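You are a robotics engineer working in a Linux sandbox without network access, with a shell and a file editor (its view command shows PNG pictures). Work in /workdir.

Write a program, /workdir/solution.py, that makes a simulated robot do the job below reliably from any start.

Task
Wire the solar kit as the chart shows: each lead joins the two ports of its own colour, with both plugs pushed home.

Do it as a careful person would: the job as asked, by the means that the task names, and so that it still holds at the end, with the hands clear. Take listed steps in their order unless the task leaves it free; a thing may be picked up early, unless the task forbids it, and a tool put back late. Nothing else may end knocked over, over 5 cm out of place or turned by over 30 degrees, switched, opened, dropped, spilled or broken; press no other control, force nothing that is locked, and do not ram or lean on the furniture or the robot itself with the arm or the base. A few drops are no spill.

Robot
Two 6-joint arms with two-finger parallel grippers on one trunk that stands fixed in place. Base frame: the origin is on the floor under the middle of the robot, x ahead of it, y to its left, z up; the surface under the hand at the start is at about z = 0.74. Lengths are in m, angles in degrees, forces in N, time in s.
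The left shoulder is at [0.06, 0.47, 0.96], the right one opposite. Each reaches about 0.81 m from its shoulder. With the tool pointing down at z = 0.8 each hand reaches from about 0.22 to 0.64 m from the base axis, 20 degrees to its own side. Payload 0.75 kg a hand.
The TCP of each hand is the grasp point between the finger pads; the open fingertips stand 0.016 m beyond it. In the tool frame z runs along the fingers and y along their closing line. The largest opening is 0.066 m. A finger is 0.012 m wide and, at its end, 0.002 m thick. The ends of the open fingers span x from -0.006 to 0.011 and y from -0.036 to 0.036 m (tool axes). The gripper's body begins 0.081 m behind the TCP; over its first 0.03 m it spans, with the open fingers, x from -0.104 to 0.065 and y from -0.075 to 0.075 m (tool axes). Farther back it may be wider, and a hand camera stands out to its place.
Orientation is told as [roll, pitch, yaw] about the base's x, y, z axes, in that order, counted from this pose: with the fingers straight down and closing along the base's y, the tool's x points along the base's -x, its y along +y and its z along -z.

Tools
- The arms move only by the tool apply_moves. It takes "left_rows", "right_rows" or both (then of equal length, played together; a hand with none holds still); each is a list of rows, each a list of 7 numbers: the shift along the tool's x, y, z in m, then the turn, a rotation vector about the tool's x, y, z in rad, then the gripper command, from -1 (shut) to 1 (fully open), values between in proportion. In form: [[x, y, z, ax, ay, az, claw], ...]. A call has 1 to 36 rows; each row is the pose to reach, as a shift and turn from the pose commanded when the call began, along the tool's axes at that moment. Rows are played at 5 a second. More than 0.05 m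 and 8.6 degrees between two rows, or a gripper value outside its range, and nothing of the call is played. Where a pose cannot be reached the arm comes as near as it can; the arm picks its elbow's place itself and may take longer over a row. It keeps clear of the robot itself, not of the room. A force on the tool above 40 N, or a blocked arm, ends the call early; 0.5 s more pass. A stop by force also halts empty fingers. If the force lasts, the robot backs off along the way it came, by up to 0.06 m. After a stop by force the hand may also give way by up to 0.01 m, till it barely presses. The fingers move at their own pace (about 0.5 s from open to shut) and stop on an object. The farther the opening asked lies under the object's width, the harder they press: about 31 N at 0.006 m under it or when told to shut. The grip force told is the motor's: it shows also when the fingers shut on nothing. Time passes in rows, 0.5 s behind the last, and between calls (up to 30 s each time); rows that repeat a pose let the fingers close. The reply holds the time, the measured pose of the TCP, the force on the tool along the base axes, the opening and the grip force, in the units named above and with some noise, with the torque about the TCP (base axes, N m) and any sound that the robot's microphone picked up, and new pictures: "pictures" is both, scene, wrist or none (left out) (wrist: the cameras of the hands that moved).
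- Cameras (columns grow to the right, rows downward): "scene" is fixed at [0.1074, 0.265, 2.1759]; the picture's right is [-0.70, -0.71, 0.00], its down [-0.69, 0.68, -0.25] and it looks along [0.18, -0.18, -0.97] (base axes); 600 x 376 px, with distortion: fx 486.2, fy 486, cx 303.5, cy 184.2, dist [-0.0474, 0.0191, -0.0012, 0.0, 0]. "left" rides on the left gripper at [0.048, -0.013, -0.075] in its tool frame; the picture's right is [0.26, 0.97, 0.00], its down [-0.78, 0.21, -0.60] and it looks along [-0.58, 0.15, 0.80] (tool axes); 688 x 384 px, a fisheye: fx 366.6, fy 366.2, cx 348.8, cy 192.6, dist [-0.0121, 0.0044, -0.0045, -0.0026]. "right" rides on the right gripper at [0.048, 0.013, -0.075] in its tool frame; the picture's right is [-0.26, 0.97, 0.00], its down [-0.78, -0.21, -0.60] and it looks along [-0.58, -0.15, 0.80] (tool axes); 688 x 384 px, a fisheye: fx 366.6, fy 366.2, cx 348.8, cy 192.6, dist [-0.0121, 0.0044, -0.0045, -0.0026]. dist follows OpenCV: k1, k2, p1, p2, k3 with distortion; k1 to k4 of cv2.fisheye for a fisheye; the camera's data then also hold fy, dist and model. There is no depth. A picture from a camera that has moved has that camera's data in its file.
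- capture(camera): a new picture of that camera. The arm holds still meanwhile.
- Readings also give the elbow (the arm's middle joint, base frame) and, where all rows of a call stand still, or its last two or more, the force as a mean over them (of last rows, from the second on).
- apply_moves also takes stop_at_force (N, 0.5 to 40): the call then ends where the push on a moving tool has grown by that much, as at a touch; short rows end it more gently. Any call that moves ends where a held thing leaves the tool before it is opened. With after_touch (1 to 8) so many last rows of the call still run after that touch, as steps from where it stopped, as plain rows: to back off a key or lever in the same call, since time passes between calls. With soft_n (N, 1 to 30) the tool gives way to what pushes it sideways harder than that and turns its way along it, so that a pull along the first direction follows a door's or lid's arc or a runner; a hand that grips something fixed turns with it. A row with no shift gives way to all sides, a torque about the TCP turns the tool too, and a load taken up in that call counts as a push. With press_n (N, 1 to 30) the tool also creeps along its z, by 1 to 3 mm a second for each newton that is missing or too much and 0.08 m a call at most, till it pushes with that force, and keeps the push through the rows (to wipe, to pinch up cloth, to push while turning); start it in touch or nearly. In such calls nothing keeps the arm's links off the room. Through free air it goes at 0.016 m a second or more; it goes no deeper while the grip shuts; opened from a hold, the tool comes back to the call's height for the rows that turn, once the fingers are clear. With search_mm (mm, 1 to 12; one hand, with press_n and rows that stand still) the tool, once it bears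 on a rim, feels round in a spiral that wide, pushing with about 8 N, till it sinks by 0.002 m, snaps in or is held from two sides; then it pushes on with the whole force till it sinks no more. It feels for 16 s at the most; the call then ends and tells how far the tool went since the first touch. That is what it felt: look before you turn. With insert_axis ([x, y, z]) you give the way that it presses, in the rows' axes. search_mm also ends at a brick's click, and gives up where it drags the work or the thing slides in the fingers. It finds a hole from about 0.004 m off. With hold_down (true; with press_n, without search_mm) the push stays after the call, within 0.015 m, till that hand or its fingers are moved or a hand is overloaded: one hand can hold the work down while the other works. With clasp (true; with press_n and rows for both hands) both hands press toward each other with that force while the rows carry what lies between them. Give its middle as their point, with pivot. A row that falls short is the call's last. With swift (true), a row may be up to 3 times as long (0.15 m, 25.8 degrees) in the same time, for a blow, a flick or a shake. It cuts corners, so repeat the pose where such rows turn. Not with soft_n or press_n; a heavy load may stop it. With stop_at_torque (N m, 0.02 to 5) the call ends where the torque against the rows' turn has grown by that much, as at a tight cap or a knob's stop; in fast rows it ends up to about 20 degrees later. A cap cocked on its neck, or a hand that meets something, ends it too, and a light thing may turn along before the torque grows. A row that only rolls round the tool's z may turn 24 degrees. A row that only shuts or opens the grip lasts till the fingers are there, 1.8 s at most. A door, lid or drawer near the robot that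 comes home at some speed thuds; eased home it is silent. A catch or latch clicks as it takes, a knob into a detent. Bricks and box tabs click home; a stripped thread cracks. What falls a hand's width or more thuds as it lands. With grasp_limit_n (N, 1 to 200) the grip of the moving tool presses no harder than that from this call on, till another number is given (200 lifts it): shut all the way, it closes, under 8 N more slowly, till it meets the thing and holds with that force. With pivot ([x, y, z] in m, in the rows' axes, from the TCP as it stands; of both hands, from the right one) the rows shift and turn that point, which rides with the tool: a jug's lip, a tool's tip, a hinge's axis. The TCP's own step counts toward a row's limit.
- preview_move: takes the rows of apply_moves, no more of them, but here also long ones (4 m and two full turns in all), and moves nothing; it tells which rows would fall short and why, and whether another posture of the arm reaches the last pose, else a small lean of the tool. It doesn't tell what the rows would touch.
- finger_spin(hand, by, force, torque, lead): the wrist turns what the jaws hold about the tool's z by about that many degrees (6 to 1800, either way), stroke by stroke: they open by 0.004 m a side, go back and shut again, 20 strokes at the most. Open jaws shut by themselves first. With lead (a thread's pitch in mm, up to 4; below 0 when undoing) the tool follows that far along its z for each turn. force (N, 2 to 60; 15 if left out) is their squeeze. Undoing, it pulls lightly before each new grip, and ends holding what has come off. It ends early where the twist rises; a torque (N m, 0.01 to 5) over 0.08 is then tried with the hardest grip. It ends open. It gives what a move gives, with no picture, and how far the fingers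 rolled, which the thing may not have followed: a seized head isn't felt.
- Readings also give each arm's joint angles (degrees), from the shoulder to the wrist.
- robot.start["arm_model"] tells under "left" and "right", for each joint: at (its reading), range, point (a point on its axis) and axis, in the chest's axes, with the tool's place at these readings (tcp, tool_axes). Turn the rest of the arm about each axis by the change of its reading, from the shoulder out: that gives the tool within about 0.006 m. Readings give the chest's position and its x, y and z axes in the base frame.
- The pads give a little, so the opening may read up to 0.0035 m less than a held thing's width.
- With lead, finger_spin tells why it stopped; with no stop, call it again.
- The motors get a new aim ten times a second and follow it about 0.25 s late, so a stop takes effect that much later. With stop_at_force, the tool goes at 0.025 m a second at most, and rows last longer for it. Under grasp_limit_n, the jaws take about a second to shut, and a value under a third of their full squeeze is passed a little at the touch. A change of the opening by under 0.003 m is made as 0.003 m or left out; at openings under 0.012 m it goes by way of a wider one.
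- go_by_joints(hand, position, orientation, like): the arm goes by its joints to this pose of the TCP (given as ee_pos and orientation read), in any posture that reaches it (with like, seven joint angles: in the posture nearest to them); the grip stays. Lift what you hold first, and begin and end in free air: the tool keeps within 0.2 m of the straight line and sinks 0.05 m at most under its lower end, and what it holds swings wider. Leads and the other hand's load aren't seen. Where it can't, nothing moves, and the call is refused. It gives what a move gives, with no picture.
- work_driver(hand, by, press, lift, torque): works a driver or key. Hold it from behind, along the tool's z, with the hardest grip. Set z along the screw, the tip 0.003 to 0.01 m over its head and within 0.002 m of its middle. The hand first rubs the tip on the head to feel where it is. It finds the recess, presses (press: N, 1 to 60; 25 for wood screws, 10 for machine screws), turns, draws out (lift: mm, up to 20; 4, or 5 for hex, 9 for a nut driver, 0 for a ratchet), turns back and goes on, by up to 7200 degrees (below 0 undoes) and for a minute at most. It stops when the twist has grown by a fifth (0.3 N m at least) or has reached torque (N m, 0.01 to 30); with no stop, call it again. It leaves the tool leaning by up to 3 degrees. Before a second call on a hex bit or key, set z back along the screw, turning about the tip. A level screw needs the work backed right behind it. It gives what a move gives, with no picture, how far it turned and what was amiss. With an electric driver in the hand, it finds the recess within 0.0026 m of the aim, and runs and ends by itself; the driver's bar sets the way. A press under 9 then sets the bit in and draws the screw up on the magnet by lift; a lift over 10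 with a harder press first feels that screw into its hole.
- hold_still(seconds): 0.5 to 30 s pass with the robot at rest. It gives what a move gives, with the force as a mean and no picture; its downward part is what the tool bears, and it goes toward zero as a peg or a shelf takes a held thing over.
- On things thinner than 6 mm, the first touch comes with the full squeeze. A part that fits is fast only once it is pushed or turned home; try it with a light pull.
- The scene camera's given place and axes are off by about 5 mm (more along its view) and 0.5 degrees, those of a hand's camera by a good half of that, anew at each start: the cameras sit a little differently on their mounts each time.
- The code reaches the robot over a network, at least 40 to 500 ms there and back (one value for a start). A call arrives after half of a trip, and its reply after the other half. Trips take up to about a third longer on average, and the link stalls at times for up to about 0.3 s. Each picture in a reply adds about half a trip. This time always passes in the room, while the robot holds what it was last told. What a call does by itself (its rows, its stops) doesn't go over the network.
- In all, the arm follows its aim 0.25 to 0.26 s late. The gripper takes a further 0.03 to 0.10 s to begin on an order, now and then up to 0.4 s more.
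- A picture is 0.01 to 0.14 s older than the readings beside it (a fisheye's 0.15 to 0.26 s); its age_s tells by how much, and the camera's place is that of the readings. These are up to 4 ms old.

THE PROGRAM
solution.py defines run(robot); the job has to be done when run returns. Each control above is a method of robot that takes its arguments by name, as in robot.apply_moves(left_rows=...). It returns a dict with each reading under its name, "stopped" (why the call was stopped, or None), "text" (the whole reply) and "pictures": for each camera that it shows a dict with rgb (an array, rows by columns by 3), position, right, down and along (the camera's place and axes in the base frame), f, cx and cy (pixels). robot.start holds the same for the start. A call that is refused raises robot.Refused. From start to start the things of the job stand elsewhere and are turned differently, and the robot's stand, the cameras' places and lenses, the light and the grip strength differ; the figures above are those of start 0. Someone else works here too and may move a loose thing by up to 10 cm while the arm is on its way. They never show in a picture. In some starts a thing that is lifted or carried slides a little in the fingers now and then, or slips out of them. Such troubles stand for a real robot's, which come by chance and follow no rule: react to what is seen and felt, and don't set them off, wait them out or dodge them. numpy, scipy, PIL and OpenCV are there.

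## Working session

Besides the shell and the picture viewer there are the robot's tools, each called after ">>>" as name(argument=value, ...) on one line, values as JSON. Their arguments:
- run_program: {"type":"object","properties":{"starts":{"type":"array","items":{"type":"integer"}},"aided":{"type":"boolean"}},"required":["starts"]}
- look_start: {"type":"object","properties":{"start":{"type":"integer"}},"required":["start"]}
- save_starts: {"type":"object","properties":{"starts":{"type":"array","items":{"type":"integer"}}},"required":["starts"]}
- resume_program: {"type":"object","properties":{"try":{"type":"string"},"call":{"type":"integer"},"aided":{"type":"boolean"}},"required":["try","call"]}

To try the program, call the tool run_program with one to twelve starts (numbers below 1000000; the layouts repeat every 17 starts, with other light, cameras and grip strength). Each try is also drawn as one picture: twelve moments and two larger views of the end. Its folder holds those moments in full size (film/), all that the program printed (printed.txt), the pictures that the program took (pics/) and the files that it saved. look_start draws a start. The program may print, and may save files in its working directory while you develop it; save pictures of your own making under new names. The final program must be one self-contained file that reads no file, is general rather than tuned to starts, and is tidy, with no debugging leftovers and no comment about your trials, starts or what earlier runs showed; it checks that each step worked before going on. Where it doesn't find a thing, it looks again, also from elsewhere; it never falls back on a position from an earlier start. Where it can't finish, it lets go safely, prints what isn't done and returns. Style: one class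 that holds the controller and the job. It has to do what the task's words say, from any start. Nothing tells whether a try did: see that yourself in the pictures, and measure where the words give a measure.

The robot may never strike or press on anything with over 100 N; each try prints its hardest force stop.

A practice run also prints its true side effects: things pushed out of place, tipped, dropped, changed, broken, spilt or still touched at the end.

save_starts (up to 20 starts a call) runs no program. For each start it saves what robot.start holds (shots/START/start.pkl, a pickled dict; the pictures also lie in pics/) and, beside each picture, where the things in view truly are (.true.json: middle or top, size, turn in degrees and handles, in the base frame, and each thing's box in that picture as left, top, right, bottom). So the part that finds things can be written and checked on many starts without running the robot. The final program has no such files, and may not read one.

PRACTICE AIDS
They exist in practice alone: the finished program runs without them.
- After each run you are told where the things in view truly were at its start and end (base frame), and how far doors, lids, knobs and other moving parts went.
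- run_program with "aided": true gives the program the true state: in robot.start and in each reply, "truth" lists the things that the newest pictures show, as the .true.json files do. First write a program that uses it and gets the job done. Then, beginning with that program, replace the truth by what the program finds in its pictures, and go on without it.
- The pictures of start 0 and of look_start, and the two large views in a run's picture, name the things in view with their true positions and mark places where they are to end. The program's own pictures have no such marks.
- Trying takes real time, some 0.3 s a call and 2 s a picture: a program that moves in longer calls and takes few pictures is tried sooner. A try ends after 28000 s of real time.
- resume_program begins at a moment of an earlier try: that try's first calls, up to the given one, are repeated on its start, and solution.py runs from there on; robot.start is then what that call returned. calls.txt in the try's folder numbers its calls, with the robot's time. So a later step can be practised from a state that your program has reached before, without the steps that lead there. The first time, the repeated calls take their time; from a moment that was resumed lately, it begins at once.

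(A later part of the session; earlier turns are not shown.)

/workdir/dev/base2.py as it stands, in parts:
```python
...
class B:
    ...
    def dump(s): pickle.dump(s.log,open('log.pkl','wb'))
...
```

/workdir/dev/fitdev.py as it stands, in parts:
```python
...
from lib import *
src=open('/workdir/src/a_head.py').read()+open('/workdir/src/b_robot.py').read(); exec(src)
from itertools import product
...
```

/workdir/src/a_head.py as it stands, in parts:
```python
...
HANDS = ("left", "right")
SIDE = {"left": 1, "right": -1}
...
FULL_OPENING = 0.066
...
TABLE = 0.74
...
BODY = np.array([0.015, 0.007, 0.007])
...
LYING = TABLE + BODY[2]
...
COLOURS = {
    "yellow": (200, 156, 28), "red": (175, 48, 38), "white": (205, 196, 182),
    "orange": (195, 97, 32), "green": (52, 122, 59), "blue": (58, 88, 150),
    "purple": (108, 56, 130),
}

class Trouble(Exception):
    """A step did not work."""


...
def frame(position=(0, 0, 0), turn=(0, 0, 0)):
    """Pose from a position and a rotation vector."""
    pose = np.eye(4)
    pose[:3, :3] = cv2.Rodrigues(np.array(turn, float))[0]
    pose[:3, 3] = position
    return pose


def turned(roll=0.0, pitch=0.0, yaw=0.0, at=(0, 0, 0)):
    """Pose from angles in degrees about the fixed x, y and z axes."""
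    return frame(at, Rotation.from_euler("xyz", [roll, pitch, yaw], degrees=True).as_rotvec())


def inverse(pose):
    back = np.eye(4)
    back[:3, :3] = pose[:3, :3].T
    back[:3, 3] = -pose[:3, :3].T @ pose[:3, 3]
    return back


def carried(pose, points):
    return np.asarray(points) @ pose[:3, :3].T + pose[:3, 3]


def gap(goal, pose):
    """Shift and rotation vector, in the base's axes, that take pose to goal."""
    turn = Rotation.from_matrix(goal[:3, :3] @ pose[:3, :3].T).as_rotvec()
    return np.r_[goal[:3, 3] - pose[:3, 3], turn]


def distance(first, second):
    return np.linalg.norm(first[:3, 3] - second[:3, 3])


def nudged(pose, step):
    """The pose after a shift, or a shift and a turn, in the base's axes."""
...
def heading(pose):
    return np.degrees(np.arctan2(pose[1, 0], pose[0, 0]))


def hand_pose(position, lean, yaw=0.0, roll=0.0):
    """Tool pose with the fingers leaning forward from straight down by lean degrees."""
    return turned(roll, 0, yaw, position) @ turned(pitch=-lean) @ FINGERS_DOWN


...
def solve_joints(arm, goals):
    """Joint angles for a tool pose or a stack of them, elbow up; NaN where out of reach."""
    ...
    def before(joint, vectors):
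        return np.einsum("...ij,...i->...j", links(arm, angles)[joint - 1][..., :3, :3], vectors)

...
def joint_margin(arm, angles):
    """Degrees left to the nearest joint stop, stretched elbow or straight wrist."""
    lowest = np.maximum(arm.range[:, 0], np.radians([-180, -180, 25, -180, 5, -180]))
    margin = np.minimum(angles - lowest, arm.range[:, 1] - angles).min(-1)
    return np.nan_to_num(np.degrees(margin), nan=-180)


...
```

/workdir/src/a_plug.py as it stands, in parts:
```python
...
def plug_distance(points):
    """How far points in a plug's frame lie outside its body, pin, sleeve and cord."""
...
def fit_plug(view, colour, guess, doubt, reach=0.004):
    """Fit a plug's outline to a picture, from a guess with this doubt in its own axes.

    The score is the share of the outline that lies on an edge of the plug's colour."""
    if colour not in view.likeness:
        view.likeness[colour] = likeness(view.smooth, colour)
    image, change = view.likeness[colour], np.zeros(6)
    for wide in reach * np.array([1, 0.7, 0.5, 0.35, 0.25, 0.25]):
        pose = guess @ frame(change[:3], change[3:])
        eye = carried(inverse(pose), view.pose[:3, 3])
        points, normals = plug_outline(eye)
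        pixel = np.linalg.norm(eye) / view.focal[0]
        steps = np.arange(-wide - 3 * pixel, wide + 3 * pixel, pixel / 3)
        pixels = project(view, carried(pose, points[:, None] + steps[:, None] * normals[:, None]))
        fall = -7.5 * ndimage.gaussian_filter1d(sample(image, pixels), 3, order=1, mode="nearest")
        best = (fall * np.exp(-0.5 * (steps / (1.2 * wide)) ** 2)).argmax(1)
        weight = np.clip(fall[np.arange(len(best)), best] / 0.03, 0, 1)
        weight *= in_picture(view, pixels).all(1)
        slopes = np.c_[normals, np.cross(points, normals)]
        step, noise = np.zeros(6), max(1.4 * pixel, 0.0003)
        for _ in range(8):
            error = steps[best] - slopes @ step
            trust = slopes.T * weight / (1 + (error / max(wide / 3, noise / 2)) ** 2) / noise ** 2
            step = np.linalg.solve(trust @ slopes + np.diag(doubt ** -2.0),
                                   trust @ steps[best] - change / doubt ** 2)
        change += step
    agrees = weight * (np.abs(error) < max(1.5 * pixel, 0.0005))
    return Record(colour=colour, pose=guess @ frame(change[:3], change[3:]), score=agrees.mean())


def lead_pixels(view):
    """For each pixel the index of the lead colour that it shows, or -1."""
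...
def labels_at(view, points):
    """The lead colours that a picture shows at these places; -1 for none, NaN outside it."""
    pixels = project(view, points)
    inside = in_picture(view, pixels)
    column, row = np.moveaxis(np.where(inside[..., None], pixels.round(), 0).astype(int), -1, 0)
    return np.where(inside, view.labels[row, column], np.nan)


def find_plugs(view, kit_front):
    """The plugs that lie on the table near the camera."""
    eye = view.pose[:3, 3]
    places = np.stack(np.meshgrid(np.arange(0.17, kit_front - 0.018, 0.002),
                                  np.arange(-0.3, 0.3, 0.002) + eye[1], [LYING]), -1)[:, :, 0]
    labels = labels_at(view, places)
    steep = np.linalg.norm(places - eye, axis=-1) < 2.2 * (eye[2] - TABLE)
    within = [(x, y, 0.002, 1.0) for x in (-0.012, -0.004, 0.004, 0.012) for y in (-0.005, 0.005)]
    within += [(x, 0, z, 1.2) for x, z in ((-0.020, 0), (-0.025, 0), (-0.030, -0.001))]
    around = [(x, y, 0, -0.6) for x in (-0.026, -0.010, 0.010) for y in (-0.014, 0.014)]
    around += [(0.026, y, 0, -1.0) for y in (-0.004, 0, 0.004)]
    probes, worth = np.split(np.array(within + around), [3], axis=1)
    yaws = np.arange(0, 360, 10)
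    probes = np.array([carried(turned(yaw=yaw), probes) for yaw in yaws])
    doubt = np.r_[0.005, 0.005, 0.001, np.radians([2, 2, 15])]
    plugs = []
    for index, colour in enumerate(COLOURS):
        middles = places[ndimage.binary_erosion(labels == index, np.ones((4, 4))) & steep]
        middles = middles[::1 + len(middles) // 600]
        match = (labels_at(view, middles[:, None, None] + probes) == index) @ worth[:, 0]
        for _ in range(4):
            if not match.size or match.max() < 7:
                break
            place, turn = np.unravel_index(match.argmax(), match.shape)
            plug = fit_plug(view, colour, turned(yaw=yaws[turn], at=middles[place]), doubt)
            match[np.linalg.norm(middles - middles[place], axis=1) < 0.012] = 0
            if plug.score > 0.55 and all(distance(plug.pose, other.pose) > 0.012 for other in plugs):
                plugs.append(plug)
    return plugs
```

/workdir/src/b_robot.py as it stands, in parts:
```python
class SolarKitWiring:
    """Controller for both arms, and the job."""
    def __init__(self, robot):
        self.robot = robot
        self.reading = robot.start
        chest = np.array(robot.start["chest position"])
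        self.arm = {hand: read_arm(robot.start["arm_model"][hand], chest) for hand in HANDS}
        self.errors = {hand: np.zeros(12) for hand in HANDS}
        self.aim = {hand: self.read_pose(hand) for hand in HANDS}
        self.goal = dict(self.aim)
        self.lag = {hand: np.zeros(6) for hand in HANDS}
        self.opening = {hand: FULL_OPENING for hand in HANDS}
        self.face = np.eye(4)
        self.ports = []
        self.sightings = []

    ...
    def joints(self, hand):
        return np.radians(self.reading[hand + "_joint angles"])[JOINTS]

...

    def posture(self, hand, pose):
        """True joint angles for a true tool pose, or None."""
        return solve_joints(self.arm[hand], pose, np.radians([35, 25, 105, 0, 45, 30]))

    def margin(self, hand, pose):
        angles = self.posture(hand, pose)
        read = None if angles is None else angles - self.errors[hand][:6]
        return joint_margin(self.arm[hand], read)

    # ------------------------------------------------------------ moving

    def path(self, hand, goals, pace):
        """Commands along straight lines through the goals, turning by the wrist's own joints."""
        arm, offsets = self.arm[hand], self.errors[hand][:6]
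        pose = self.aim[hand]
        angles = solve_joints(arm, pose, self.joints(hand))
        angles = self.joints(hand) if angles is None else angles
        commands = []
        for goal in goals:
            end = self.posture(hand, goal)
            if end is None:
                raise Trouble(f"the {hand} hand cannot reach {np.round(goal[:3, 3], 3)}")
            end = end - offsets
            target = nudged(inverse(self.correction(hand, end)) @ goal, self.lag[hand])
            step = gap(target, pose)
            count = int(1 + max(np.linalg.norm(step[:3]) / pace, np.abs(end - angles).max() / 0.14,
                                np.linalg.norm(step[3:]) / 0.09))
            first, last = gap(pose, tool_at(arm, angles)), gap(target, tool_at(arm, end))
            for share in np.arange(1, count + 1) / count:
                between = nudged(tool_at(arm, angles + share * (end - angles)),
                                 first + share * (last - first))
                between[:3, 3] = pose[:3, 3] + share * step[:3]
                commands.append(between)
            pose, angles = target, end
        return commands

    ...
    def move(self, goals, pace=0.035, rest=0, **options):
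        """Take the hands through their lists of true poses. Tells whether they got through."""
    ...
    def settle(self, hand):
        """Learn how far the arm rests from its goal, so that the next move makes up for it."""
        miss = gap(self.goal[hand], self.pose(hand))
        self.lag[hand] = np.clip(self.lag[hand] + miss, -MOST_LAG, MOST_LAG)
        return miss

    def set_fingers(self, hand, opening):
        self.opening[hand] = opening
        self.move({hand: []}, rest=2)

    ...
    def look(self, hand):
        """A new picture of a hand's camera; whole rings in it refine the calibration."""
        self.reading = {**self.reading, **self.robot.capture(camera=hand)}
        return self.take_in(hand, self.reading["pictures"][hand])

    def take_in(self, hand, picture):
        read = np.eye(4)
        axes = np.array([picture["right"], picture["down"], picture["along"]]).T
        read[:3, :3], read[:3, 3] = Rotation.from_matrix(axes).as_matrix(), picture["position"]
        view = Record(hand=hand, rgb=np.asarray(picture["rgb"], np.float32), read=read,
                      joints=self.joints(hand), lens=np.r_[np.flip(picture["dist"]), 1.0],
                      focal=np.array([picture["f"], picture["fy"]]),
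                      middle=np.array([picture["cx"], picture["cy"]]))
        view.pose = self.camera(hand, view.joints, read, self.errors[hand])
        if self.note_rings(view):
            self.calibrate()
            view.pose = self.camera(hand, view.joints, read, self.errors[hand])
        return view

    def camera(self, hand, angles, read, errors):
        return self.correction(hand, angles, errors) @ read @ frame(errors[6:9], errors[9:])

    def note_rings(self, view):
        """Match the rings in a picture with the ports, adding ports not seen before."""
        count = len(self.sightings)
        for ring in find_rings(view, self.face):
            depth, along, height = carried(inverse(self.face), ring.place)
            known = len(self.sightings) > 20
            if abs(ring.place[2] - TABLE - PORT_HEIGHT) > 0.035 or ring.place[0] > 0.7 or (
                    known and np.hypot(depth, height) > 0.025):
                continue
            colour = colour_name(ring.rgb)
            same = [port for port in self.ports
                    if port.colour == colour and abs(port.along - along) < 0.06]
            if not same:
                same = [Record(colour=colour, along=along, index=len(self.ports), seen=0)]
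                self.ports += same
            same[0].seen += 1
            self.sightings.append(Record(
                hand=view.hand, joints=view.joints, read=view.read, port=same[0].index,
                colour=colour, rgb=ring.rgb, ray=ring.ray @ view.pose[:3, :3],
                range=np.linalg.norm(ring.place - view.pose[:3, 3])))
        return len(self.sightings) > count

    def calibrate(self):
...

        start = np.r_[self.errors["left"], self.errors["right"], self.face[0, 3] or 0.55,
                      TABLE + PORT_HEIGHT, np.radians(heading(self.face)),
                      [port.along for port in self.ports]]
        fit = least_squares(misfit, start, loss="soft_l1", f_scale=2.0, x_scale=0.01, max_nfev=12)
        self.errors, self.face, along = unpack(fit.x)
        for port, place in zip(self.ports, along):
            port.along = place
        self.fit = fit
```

View /workdir/dev/o.png

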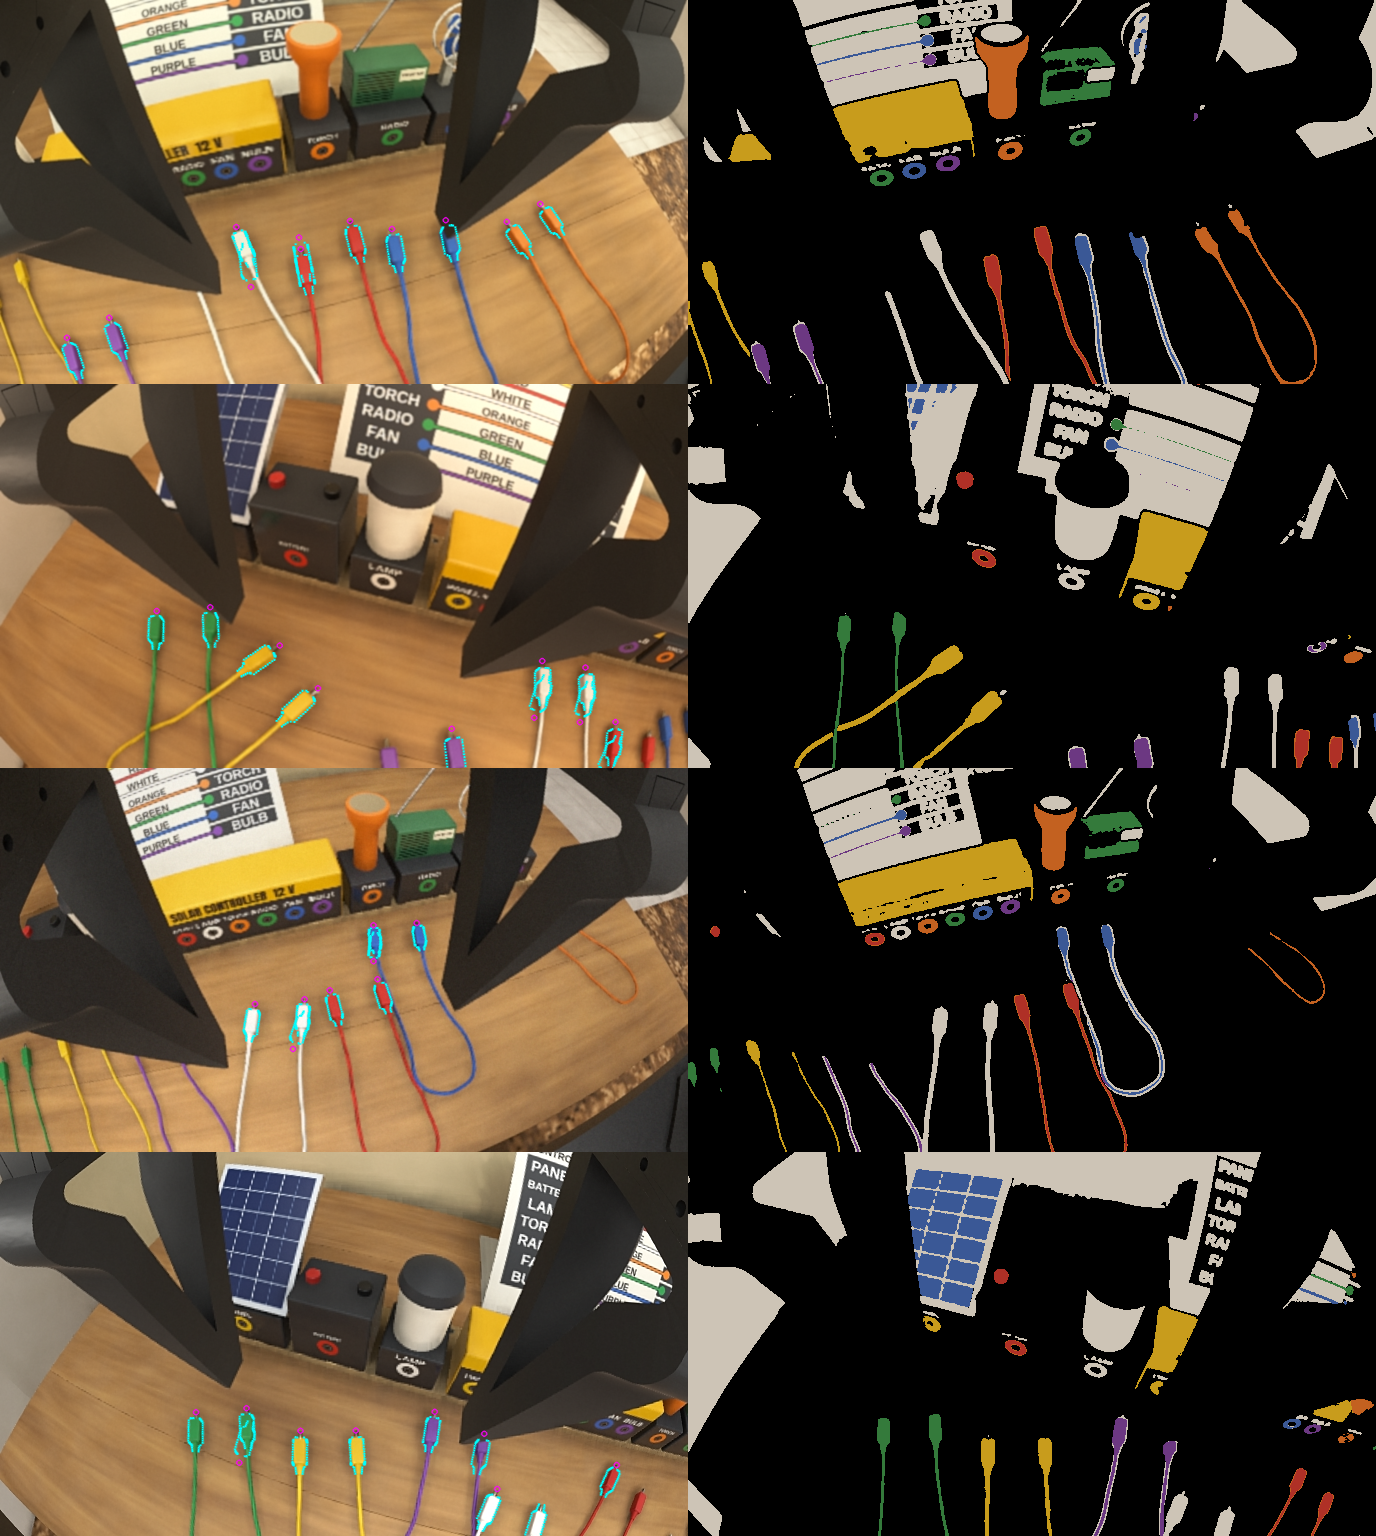

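```bash
cd /workdir && python - <<'E'
s=open('src/a_plug.py').read()
s=s.replace('''            match[np.linalg.norm(middles - middles[place], axis=1) < 0.012] = 0
            if plug.score > 0.55 and all(distance(plug.pose, other.pose) > 0.012 for other in plugs):
                plugs.append(plug)
''','''            match[np.linalg.norm(middles - middles[place], axis=1) < 0.008] = 0
            if plug.score > 0.55 and all(plug_distance(carried(
                    inverse(other.pose), plug.pose[:3, 3])) > 0.004 for other in plugs):
                plugs.append(plug)
                match[plug_distance(carried(inverse(plug.pose), middles)) < 0.005] = 0
''')
s=s.replace("score=agrees.mean())","score=float(agrees.mean()))")
open('src/a_plug.py','w').write(s)

s=open('src/b_robot.py').read()
a=s.index('    def posture(self'); b=s.index('    # ------------------------------------------------------------ moving')
s=s[:a]+'''    def posture(self, hand, poses):
        """Joint readings for a true tool pose, or a stack of them."""
        return solve_joints(self.arm[hand], poses) - self.errors[hand][:6]

    def margin(self, hand, poses):
        """Degrees that the joints have to spare at these poses; below zero where one is barred."""
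        corners = np.einsum("...ij,kj->...ki", poses, GRIPPER_CORNERS)[..., :3]
        depth, along, _ = np.moveaxis(carried(inverse(self.face), corners), -1, 0)
        tall = np.abs(along - self.middle) > CONTROLLER_HALF_WIDTH
        floor = np.select([tall & (depth > 0.014), tall & (depth > -0.002), depth > -0.004,
                           corners[..., 0] < STAND_FRONT], OBSTACLE_TOPS, TABLE + 0.02)
        margin = joint_margin(self.arm[hand], self.posture(hand, poses))
        return np.where((corners[..., 2] > floor).all(-1), margin, -180)

    def margin_along(self, hand, first, last):
        """The same for straight strokes, on which the wrist must not swing round."""
        swing = np.abs(self.posture(hand, first) - self.posture(hand, last)).max(-1)
        margin = np.minimum(self.margin(hand, first), self.margin(hand, last))
        return np.where(swing < 1.0, margin, -180)

'''+s[b:]
s=s.replace('''        angles = solve_joints(arm, pose, self.joints(hand))
        angles = self.joints(hand) if angles is None else angles
''','''        angles = solve_joints(arm, pose)
        if not np.abs(angles - self.joints(hand)).max() < 0.5:
            angles = self.joints(hand)
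''').replace('''        arm, offsets = self.arm[hand], self.errors[hand][:6]
        pose = self.aim[hand]
''','''        arm, pose = self.arm[hand], self.aim[hand]
''').replace('''            if end is None:
''','''            if np.isnan(end).any():
''').replace('''            end = end - offsets
''','')
s=s.replace('''        view.pose = self.camera(hand, view.joints, read, self.errors[hand])
        if self.note_rings(view):''','''        view.smooth, view.likeness = cv2.GaussianBlur(view.rgb, (0, 0), 0.7), {}
        view.labels = lead_pixels(view)
        view.pose = self.camera(hand, view.joints, read, self.errors[hand])
        if self.note_rings(view):''')
s=s.replace("        self.fit = fit\n","")
s=s.replace('''        self.ports = []
''','''        self.middle = 0.0
        self.ports = []
        self.loose = []
        self.held = {}
''').replace("index=len(self.ports), seen=0)]","index=len(self.ports), seen=0,\n                               wired=False)]")
open('src/b_robot.py','w').write(s)

s=open('src/a_head.py').read()
s=s.replace('''class Trouble''','''CONTROLLER_HALF_WIDTH = 0.14
STAND_FRONT = 0.19
OBSTACLE_TOPS = (0.945, 0.915, 0.845, 0.85)
GRIPPER_CORNERS = np.array([
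    (x, side * y, z, 1) for side in (-1, 1) for z in (-0.081, -0.135)
    for x, y in ((-0.104, 0.025), (-0.03, 0.075), (0.03, 0.075), (0.065, 0.04))])

# Camera stations for the left hand, mirrored for the right: x, y, z, lean, yaw and roll.
STATIONS = [(0.36, 0.33, 0.92, 22, 0, 0), (0.42, 0.40, 0.87, 20, -20, 12),
            (0.43, 0.30, 0.84, 30, 25, -15), (0.42, 0.24, 0.88, 36, -5, 20),
            (0.44, 0.16, 0.85, 38, 20, -10), (0.42, 0.10, 0.84, 18, -20, 0),
            (0.45, 0.05, 0.86, 38, 0, 15)]
TRAVEL_HEIGHT = 0.87
GRIP_POINT = (-0.004, 0, 0.0145)
HOME_GAP = 0.001


class Trouble''').replace("}\n\n\nCONTROLLER","}\nCONTROLLER")
open('src/a_head.py','w').write(s)
E
cat > src/b_zjob.py <<'E'

    def survey_kit(self):
        """Look at the ports from many sides, which calibrates both arms."""
        routes = {"left": STATIONS, "right": STATIONS[:1] + STATIONS[:0:-1]}
        for stations in zip(*routes.values()):
            self.move({hand: [hand_pose((x, SIDE[hand] * y, z), lean, SIDE[hand] * yaw,
                                        SIDE[hand] * roll)]
                       for hand, (x, y, z, lean, yaw, roll) in zip(HANDS, stations)}, rest=2)
            for hand in HANDS:
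                self.look(hand)
        places = np.sort([port.along for colour in COLOURS for port in self.ports_of(colour)])
        self.middle = np.median(places)

    def ports_of(self, colour):
        """The two ports of a colour, from left to right."""
        ports = sorted((port for port in self.ports if port.colour == colour),
                       key=lambda port: -port.seen)
        return sorted(ports[:2], key=lambda port: -port.along)

    def home(self, port):
        """The pose of a plug that is pushed home in a port."""
        return self.face @ frame((-BODY[0] - HOME_GAP, port.along, 0))

    # ------------------------------------------------------------ getting about

    def travel(self, hand, *goals):
        """Up, across and down to the goals, with the other hand out of the way."""
        other = HANDS[hand == "left"]
        if SIDE[hand] * (goals[-1][1, 3] - self.goal[other][1, 3]) < 0.4:
            self.park(other)
        self.lag[hand] = np.zeros(6)
        route = [pose.copy() for pose in (self.pose(hand), goals[0])]
        for pose in route:
            pose[0, 3] = min(pose[0, 3], self.face[0, 3] - 0.06)
            pose[2, 3] = max(pose[2, 3], TRAVEL_HEIGHT)
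        if not self.move({hand: route + list(goals)}, rest=1):
            raise Trouble(f"the {hand} hand was stopped on its way")

    def park(self, hand):
        self.travel(hand, hand_pose((0.33, SIDE[hand] * 0.44, 0.93), 0))

    # ------------------------------------------------------------ finding plugs

    def scan(self, hand, place, yaw=0.0):
        """Look down on a place on the table and note the plugs that lie there."""
        pose = hand_pose((*place[:2], LYING), 0, yaw) @ frame((0.07, -SIDE[hand] * 0.02, -0.17))
        pose[0, 3] = max(pose[0, 3], 0.26)
        self.opening[hand] = FULL_OPENING
        self.travel(hand, pose)
        view = self.look(hand)
        view.plugs = find_plugs(view, self.face[0, 3])
        kept = [old for old in self.loose
                if np.linalg.norm(old.pose[:2, 3] - place[:2]) > 0.02
                and all(new.colour != old.colour or distance(new.pose, old.pose) > 0.02
                        for new in view.plugs)]
        self.loose = view.plugs + kept
        return view

    def sweep(self, yaw=0.0):
        for hand in HANDS:
            for y in (0.06, 0.24, 0.42):
                self.scan(hand, np.array([0.42, SIDE[hand] * y]), SIDE[hand] * yaw)

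    def find(self, colour, count):
        """Where this many loose plugs of a colour lie now, from left to right."""
        for _ in range(6):
            known = [plug for plug in self.loose if plug.colour == colour]
            if len(known) < count:
                self.sweep()
                continue
            places = np.array([plug.pose[:2, 3] for plug in known[:count]])
            if np.ptp(places, axis=0).max() < 0.1:
                places = places.mean(0, keepdims=True)
            seen = []
            for place in places:
                view = self.scan(HANDS[int(place[1] < 0)], place)
                for plug in view.plugs:
                    plug.view = view
                    if plug.colour == colour and all(
                            distance(plug.pose, other.pose) > 0.012 for other in seen):
                        seen.append(plug)
            self.loose = seen + [plug for plug in self.loose if plug.colour != colour]
            if len(seen) >= count:
                seen = sorted(seen, key=lambda plug: -plug.score)[:count]
                return sorted(seen, key=lambda plug: -plug.pose[1, 3])
        raise Trouble(f"the {colour} plugs were not found")

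    # ------------------------------------------------------------ planning

    def grips(self, hand, poses, leans, turns=(0,)):
        """Ways to grip plugs at these poses: the hold, the twist that eases it and its worth."""
        options = []
        for lean, turn, twist in product(leans, turns, (0, -9, 9)):
            hold = hand_pose(GRIP_POINT, lean, turn)
            grasp = poses @ turned(yaw=twist) @ hold
            margin = self.margin_along(hand, grasp @ frame((0, 0, -0.05)), grasp)
            worth = np.minimum(margin, 10) - 0.15 * abs(lean - 42) - 0.4 * abs(twist) - turn / 60
            options.append(Record(hand=hand, hold=hold, twist=twist,
                                  worth=np.where(margin > 2, worth, -np.inf)))
        return options

    def seat_for(self, hand, hold, port):
        """The home pose, rolled about the pin as suits the arm best, and its worth."""
        rolls = np.arange(-30, 31, 10)
        homes = self.home(port) @ np.array([turned(roll) for roll in rolls])
        margin = self.margin_along(hand, homes @ frame((-0.05, 0, 0)) @ hold, homes @ hold)
        pushing = joint_margin(self.arm[hand], self.posture(hand, homes @ frame((0.015, 0, 0)) @ hold))
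        margin = np.minimum(margin, pushing)
        worth = np.where(margin > 3, np.minimum(margin, 12) - 0.15 * np.abs(rolls), -np.inf)
        return homes[worth.argmax()], worth.max()

    def direct_grips(self, poses, port):
        """Grips with which plugs at these poses can go straight into the port."""
        options = [grip for hand in HANDS for grip in self.grips(hand, poses, LEANS)]
        for grip in options:
            if grip.worth.max() > -np.inf:
                grip.worth = grip.worth + self.seat_for(grip.hand, grip.hold, port)[1]
        return options

    # ------------------------------------------------------------ handling a plug

    def pick(self, plug, grip):
        """Grip a plug by its sides and lift it."""
        hand, hold = grip.hand, turned(yaw=grip.twist) @ grip.hold
        self.opening[hand] = 0.03
        self.travel(hand, *(plug.pose @ hold @ frame((0, 0, -back)) for back in (0.09, 0.05)))
        self.settle(hand)
        seen = fit_plug(self.look(hand), plug.colour, plug.pose, DOUBT_LYING)
        if seen.score < 0.6:
            raise Trouble(f"the {plug.colour} plug is not where it was")
        grasp = turned(yaw=heading(seen.pose), at=seen.pose[:3, 3]) @ hold
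        for back in (0.028, 0.012):
            self.move({hand: [grasp @ frame((0, 0, -back))]}, pace=0.012, rest=1)
            self.settle(hand)
        self.move({hand: [grasp]}, pace=0.006, rest=1)
        self.set_fingers(hand, 0.0)
        self.loose = [other for other in self.loose if other is not plug]
        if not 0.010 < self.reading[hand + "_opening"] < 0.0155:
            raise Trouble(f"the {plug.colour} plug is not squarely in the fingers")
        self.held[hand] = Record(colour=plug.colour, hold=grip.hold)

    def measure_hold(self, hand):
        """Look how the plug sits in the fingers."""
        held = self.held[hand]
        view = self.look(hand)
        plug = fit_plug(view, held.colour, self.pose(hand) @ inverse(held.hold), DOUBT_HELD)
        if plug.score < 0.55:
            raise Trouble(f"the {held.colour} plug has slipped")
        held.hold = inverse(plug.pose) @ self.pose(hand)
        return plug

    def let_go(self, hand, opening=0.028):
        """Open the fingers and draw them back along their own line."""
        self.set_fingers(hand, opening)
        self.held.pop(hand, None)
        self.move({hand: [self.pose(hand) @ frame((0, 0, -0.05))]}, pace=0.015, rest=1)

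    def lay_down(self, hand, spot):
        held = self.held[hand]
        self.travel(hand, nudged(spot, (0, 0, 0.04)) @ held.hold)
        self.measure_hold(hand)
        for height in (0.015, 0.001):
            self.settle(hand)
            self.move({hand: [nudged(spot, (0, 0, height)) @ held.hold]}, pace=0.012, rest=1)
        self.let_go(hand)
        self.loose.insert(0, Record(colour=held.colour, pose=spot, score=1.0))

    def insert(self, hand, port):
        """Line the held plug up with the port and push it home."""
        held = self.held[hand]
        home, _ = self.seat_for(hand, held.hold, port)
        rolled = inverse(self.home(port)) @ home

        def at(back):
            return self.home(port) @ rolled @ frame((-back, 0, 0)) @ held.hold

        self.travel(hand, nudged(at(0.085), (0, 0, 0.03)), at(0.075), at(0.05))
        self.settle(hand)
        self.measure_hold(hand)
        for back in (0.034, 0.022):
            self.move({hand: [at(back)]}, pace=0.008, rest=1)
            self.settle(hand)
        self.measure_hold(hand)
        self.move({hand: [at(0.014)]}, pace=0.004, rest=1)
        self.settle(hand)
        snapped = self.push(hand, at)
        self.move({hand: [at(0)]}, pace=0.005)
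        self.let_go(hand, 0.026)
        plug = fit_plug(self.look(hand), held.colour, self.home(port) @ rolled, DOUBT_SEATED)
        port.wired = snapped and plug.score > 0.5

    def push(self, hand, at):
        for back in (0.007, 0.0, -0.005, -0.009, -0.013, -0.017, -0.021):
            whole = self.move({hand: [at(back)]}, pace=0.004, rest=1)
            if "snap" in self.reading["text"]:
                return True
            if not whole:
                break
        return False

    # ------------------------------------------------------------ the job

    def relay(self, plug, port):
        """Lay a plug on a free spot from which a hand can take it to its port."""
        spots = np.array([turned(yaw=yaw, at=(x, y, LYING)) for yaw in (-20, 0, 20)
                          for x in np.arange(0.34, self.face[0, 3] - 0.05, 0.015)
                          for y in np.arange(-0.1, 0.101, 0.01)])
        onward = np.max([grip.worth for grip in self.direct_grips(spots, port)], 0)
        view = self.scan(HANDS[int(plug.pose[1, 3] < 0)], np.array([0.42, 0.0]))
        xs, ys = np.meshgrid(np.arange(-0.04, 0.031, 0.002), np.arange(-0.035, 0.036, 0.002))
        near = np.c_[xs.ravel(), ys.ravel(), np.full(xs.size, -0.004), np.ones(xs.size)]
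        taken = ~(labels_at(view, np.einsum("nij,kj->nki", spots, near)[..., :3]) < 0)
        room = np.where(taken, plug_distance(near[:, :3]), 0.025).min(1)
        best = Record(worth=-np.inf)
        for hand in HANDS:
            for grip in self.grips(hand, plug.pose, LEANS + (20, 10, 0), (0, 180)):
                if grip.worth > -np.inf:
                    grasps = spots @ grip.hold
                    margin = self.margin_along(hand, nudged_all(grasps, 0.04), grasps)
                    worth = grip.worth + onward + np.minimum(margin, 10) + 1000 * np.minimum(room, 0.022)
                    worth = np.where(margin > 2, worth, -np.inf)
                    if worth.max() > best.worth:
                        best = Record(worth=worth.max(), grip=grip, spot=spots[worth.argmax()], room=room[worth.argmax()])
        if best.worth == -np.inf:
            raise Trouble(f"no hand can take the {plug.colour} plug")
        print('   relay to',best.spot[:2,3],heading(best.spot),'room',best.room)
        self.pick(plug, best.grip)
        self.lay_down(best.grip.hand, best.spot)

    def advance(self, colour):
        """Take one plug of a lead to its port, or nearer to it."""
        ports = [port for port in self.ports_of(colour) if not port.wired]
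        plugs = self.find(colour, len(ports))
        jobs = [Record(plug=plug, port=port,
                       grip=max(self.direct_grips(plug.pose, port), key=lambda grip: grip.worth))
                for plug, port in zip(plugs, ports)]
        stranded = [job for job in jobs if job.grip.worth == -np.inf]
        if stranded:
            job = min(stranded, key=lambda job: abs(job.plug.pose[1, 3]))
            return self.relay(job.plug, job.port)
        job = min(jobs, key=lambda job: max(
            [distance(self.home(job.port), other.plug.pose) for other in jobs if other is not job],
            default=0))
        self.pick(job.plug, job.grip)
        self.insert(job.grip.hand, job.port)

    def wire(self, colour):
        for _ in range(8):
            if all(port.wired for port in self.ports_of(colour)):
                return
            try:
                self.advance(colour)
            except Trouble as trouble:
                print(trouble)
                for hand in HANDS:
                    if self.opening[hand] < 0.02:
                        self.let_go(hand)

    def run(self):
        self.survey_kit()
        self.sweep()
        for colour in ORDER:
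            self.wire(colour)
        for hand in HANDS:
            self.park(hand)


def nudged_all(poses, height):
    return frame((0, 0, height)) @ poses


LEANS = (46, 42, 38, 34, 30, 26)
DOUBT_LYING = np.r_[0.005, 0.005, 0.0015, np.radians([2, 2, 10])]
DOUBT_HELD = np.r_[0.003, 0.0015, 0.003, np.radians([1.5, 6, 1.5])]
DOUBT_SEATED = np.r_[0.005, 0.002, 0.002, np.radians([4, 2, 2])]
ORDER = ("white", "green", "red", "purple", "yellow", "orange", "blue")


def run(robot):
    SolarKitWiring(robot).run()
E
cat > src/z_dev.py <<'E'


# ======================= development wrapper
import pickle as _pickle, time as _time, traceback as _tb
np.set_printoptions(linewidth=220,suppress=True,precision=1)
_LOG=dict(calls=[],views=[],fits=[],events=[])
class _Robot:
    def __init__(s,r): s.r=r; s.start=r.start; s.Refused=r.Refused; s.n=0
    def __getattr__(s,name):
        f=getattr(s.r,name)
        def call(**k):
            rep=f(**k); s.n+=1
            _LOG['calls'].append((name,k,{a:b for a,b in rep.items() if a!='pictures'}))
            return rep
        return call
def _say(w,*a): print('%3d %5.0f'%(w.robot.n,w.reading['t']),*a)
def _extra(r): return [l[:150] for l in r['text'].split('\n') if not l.startswith(('left_','right_','t:','chest','left joints','right joints','stops so far','taken','truth'))] or ''
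def _wrap(name,before=None,after=None):
    f=getattr(SolarKitWiring,name)
    def g(w,*a,**k):
        if before: before(w,*a,**k)
        r=f(w,*a,**k)
        if after: after(w,r,*a,**k)
        return r
    setattr(SolarKitWiring,name,g)
def _state(w,hand):
    m=gap(w.goal[hand],w.pose(hand)); r=w.reading
    return '%s P%s miss%s%s F%s op %.1f'%(hand[0],w.pose(hand)[:3,3]*1000,m[:3]*1000,np.degrees(m[3:]),r[hand+'_force'],r[hand+'_opening']*1000)
def _view(w,v,hand,*a):
    v.n=w.robot.n; v.tool=w.pose(hand)
    _LOG['views'].append({k:x for k,x in vars(v).items() if k in ('n','hand','pose','read','joints','lens','focal','middle','tool')})
_wrap('take_in',after=_view)
def _moved(w,ok,goals,*a,**k):
    import sys
    caller=sys._getframe(2).f_code.co_name
    if not ok or caller in _VERBOSE or _extra(w.reading):
        for hand in goals: _say(w,'    ',caller,_state(w,hand),_extra(w.reading))
_VERBOSE={'push','insert','pick','set_fingers'}
_wrap('move',after=_moved)
_fit_plug=fit_plug
def fit_plug(view,colour,guess,doubt,*a,**k):
    import sys
    r=_fit_plug(view,colour,guess,doubt,*a,**k); caller=sys._getframe(1).f_code.co_name
    _LOG['fits'].append(dict(n=view.n,caller=caller,colour=colour,guess=guess,doubt=doubt,pose=r.pose,score=r.score))
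    if caller!='find_plugs':
        d=gap(inverse(guess)@r.pose,np.eye(4)); print('%3d       '%view.n,'    fit',caller,colour,'%.2f'%r.score,d[:3]*1000,np.degrees(d[3:]))
    return r
_pp=lambda p:'%s(%.0f,%.0f,%.0f)%.2f'%(p.colour[:3],p.pose[0,3]*1000,p.pose[1,3]*1000,heading(p.pose),p.score)
_lean=lambda h:np.degrees(np.arctan2(h[0,2],-h[2,2]))
_wrap('scan',after=lambda w,v,hand,place,*a,**k:_say(w,'  scan',hand[0],np.array(place[:2])*1000,' '.join(map(_pp,v.plugs))))
_wrap('pick',before=lambda w,p,g,*a,**k:_say(w,'PICK',g.hand,_pp(p),'lean %.0f twist %d worth %.1f'%(_lean(g.hold),g.twist,g.worth)))
def _ins(w,hand,port):
    h,worth=w.seat_for(hand,w.held[hand].hold,port); _say(w,'INSERT',hand,port.colour,'%.0f'%(port.along*1000),'roll %.0f worth %.1f'%(np.degrees(np.arctan2(h[2,1],h[2,2])),worth))
_wrap('insert',before=_ins,after=lambda w,r,hand,port:_say(w,'WIRED' if port.wired else 'NOT WIRED',port.colour))
_wrap('lay_down',before=lambda w,hand,s:_say(w,'LAY',hand,s[:2,3]*1000,'%.0f'%heading(s)))
def _cal(w,*a):
    _say(w,'CAL',len(w.sightings),w.face[:3,3]*1000,'%.2f'%heading(w.face),[(p.colour[:3],round(float(p.along)*1000),p.seen) for p in sorted(w.ports,key=lambda p:-p.along)])
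    for h in HANDS: e=w.errors[h]; print('       ',np.degrees(e[:6]),e[6:9]*1000,np.degrees(e[9:]))
_wrap('survey_kit',after=_cal)
def _scene(w,*a): w.robot.capture(camera='scene')
_wrap('advance',after=_scene)
def run(robot):
    t=_time.process_time(); w=SolarKitWiring(_Robot(robot))
    try: w.run()
    except Exception: print(_tb.format_exc())
    _cal(w); print('cpu %.0f'%(_time.process_time()-t),'wired',sum(p.wired for p in w.ports))
    _LOG['end']=dict(face=w.face,errors=w.errors,ports=[vars(p) for p in w.ports],sightings=[vars(s) for s in w.sightings])
    _pickle.dump(_LOG,open('log.pkl','wb'))
E
cat > build.sh <<'E'
#!/bin/sh
# usage: build.sh [extra files]   (no argument: the clean program)
cd /workdir && cat src/[ab]_*.py "$@" > solution.py && python -m py_compile solution.py && wc -l solution.py
E
chmod +x build.sh; mv src/x_exp.py dev/x_exp_v1.py; ./build.sh src/z_dev.py; cat runs/005_start3/calls.txt | head -5; python -m pyflakes solution.py 2>&1 | head
```

```text
964 solution.py
1 2.9 s apply_moves
2 3.2 s capture
3 3.9 s capture
4 7.5 s apply_moves
5 7.9 s capture
python3.13: No module named pyflakes
```

>>> run_program(starts=[3])

```text
start 3: the program ran to its end; ended at 1881 s after 907 calls; force stops 12, the hardest at 40 N; side effects: none; picture: runs/007_start3/film.png
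truly, at the start (base frame, m): yellow lead middle [0.313, 0.209, 0.744]; yellow plug middle [0.406, 0.295, 0.747], turned -60.0 degrees; yellow plug middle [0.437, 0.245, 0.747], turned -65.0 degrees; red lead middle [0.364, -0.097, 0.744]; red plug middle [0.485, -0.073, 0.747], turned -94.0 degrees; red plug middle [0.492, -0.128, 0.747], turned -91.0 degrees; white lead middle [0.351, -0.022, 0.744]; white plug middle [0.461, 0.045, 0.747], turned -71.0 degrees; white plug middle [0.479, -0.012, 0.747], turned -72.0 degrees; orange lead middle [0.345, -0.382, 0.744]; orange plug middle [0.473, -0.388, 0.747], turned -107.0 degrees; orange plug middle [0.455, -0.445, 0.747], turned -107.0 degrees; green lead middle [0.311, 0.336, 0.743]; green plug middle [0.417, 0.407, 0.747], turned -70.0 degrees; green plug middle [0.438, 0.351, 0.747], turned -70.0 degrees; blue lead middle [0.35, -0.31, 0.744]
truly, at the end (base frame, m): yellow lead middle [0.347, 0.069, 0.746]; yellow plug middle [0.369, 0.195, 0.747], turned -17.0 degrees; yellow plug middle [0.396, 0.117, 0.75], turned -128.0 degrees; red lead middle [0.404, -0.063, 0.749]; red plug middle [0.511, -0.066, 0.749], turned -108.0 degrees; red plug middle [0.503, 0.016, 0.747], turned -49.0 degrees; white lead middle [0.41, -0.043, 0.749]; white plug middle [0.509, -0.108, 0.753], turned -133.0 degrees; white plug middle [0.481, 0.062, 0.747], turned -38.0 degrees; orange lead middle [0.345, -0.382, 0.744]; orange plug middle [0.473, -0.388, 0.747], turned -107.0 degrees; orange plug middle [0.455, -0.445, 0.747], turned -107.0 degrees; green lead middle [0.371, -0.079, 0.747]; green plug middle [0.506, -0.046, 0.747], turned -74.0 degrees; green plug middle [0.478, -0.146, 0.747], turned -107.0 degrees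; blue lead middle [0.35, -0.31, 0.744]
,-42)1.00 yel(354,128,63)0.60 red(505,12,39)1.00 whi(480,53,-134)0.86 gre(505,-48,173)0.81
906  1879   scan l [510.1 101.3] red(513,-74,-17)0.93 red(504,11,40)0.81 whi(511,-119,-39)0.89 whi(483,58,52)1.00 gre(506,-52,13)1.00 gre(478,-156,-28)0.79 pur(483,-136,-19)1.00
906  1879 PICK left yel(400,114,-42)1.00 lean 42 twist 0 worth 18.8
Traceback (most recent call last):
  File "solution.py", line 960, in run
    try: w.run()
         ~~~~~^^
  File "solution.py", line 879, in run
    self.wire(colour)
    ~~~~~~~~~^^^^^^^^
  File "solution.py", line 868, in wire
    self.advance(colour)
    ~~~~~~~~~~~~^^^^^^^^
  File "solution.py", line 918, in g
    r=f(w,*a,**k)
  File "solution.py", line 860, in advance
    self.pick(job.plug, job.grip)
    ~~~~~~~~~^^^^^^^^^^^^^^^^^^^^
  File "solution.py", line 918, in g
    r=f(w,*a,**k)
  File "solution.py", line 742, in pick
    self.travel(hand, *(plug.pose @ hold @ frame((0, 0, -back)) for back in (0.09, 0.05)))
    ~~~~~~~~~~~^^^^^^^^^^^^^^^^^^^^^^^^^^^^^^^^^^^^^^^^^^^^^^^^^^^^^^^^^^^^^^^^^^^^^^^^^^^
  File "solution.py", line 652, in travel
    if not self.move({hand: route + list(goals)}, rest=1):
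           ~~~~~~~~~^^^^^^^^^^^^^^^^^^^^^^^^^^^^^^^^^^^^^
  File "solution.py", line 918, in g
    r=f(w,*a,**k)
  File "solution.py", line 521, in move
    if not self.play({hand: poses[first:first + 36] for hand, poses in commands.items()},
           ~~~~~~~~~^^^^^^^^^^^^^^^^^^^^^^^^^^^^^^^^^^^^^^^^^^^^^^^^^^^^^^^^^^^^^^^^^^^^^
  File "solution.py", line 505, in play
    self.reading = self.robot.apply_moves(**rows, **options)
                   ~~~~~~~~~~~~~~~~~~~~~~^^^^^^^^^^^^^^^^^^^
  File "solution.py", line 908, in call
    rep=f(**k); s.n+=1
Refused: row 2 steps farther than a row can; nothing moved

906  1879 CAL 1020 [535.    0.  783.2] -0.66 [('yel', 380, 47), ('red', 272, 65), ('whi', 180, 92), ('yel', 103, 75), ('red', 67, 74), ('whi', 31, 98), ('ora', -5, 105), ('gre', -41, 87), ('blu', -78, 92), ('pur', -114, 74), ('ora', -181, 82), ('gre', -261, 32), ('blu', -343, 65), ('pur', -417, 32)]
        [ 1.  -0.4  0.3 -0.7 -2.2  0.2] [ 1.  -0.3 -4.2] [-0.2  0.2  0.1]
        [-1.1 -0.4  0.   0.9  2.4  1.3] [-0.3  1.9  1.5] [0.1 0.1 0.1]
cpu 286 wired 0
```

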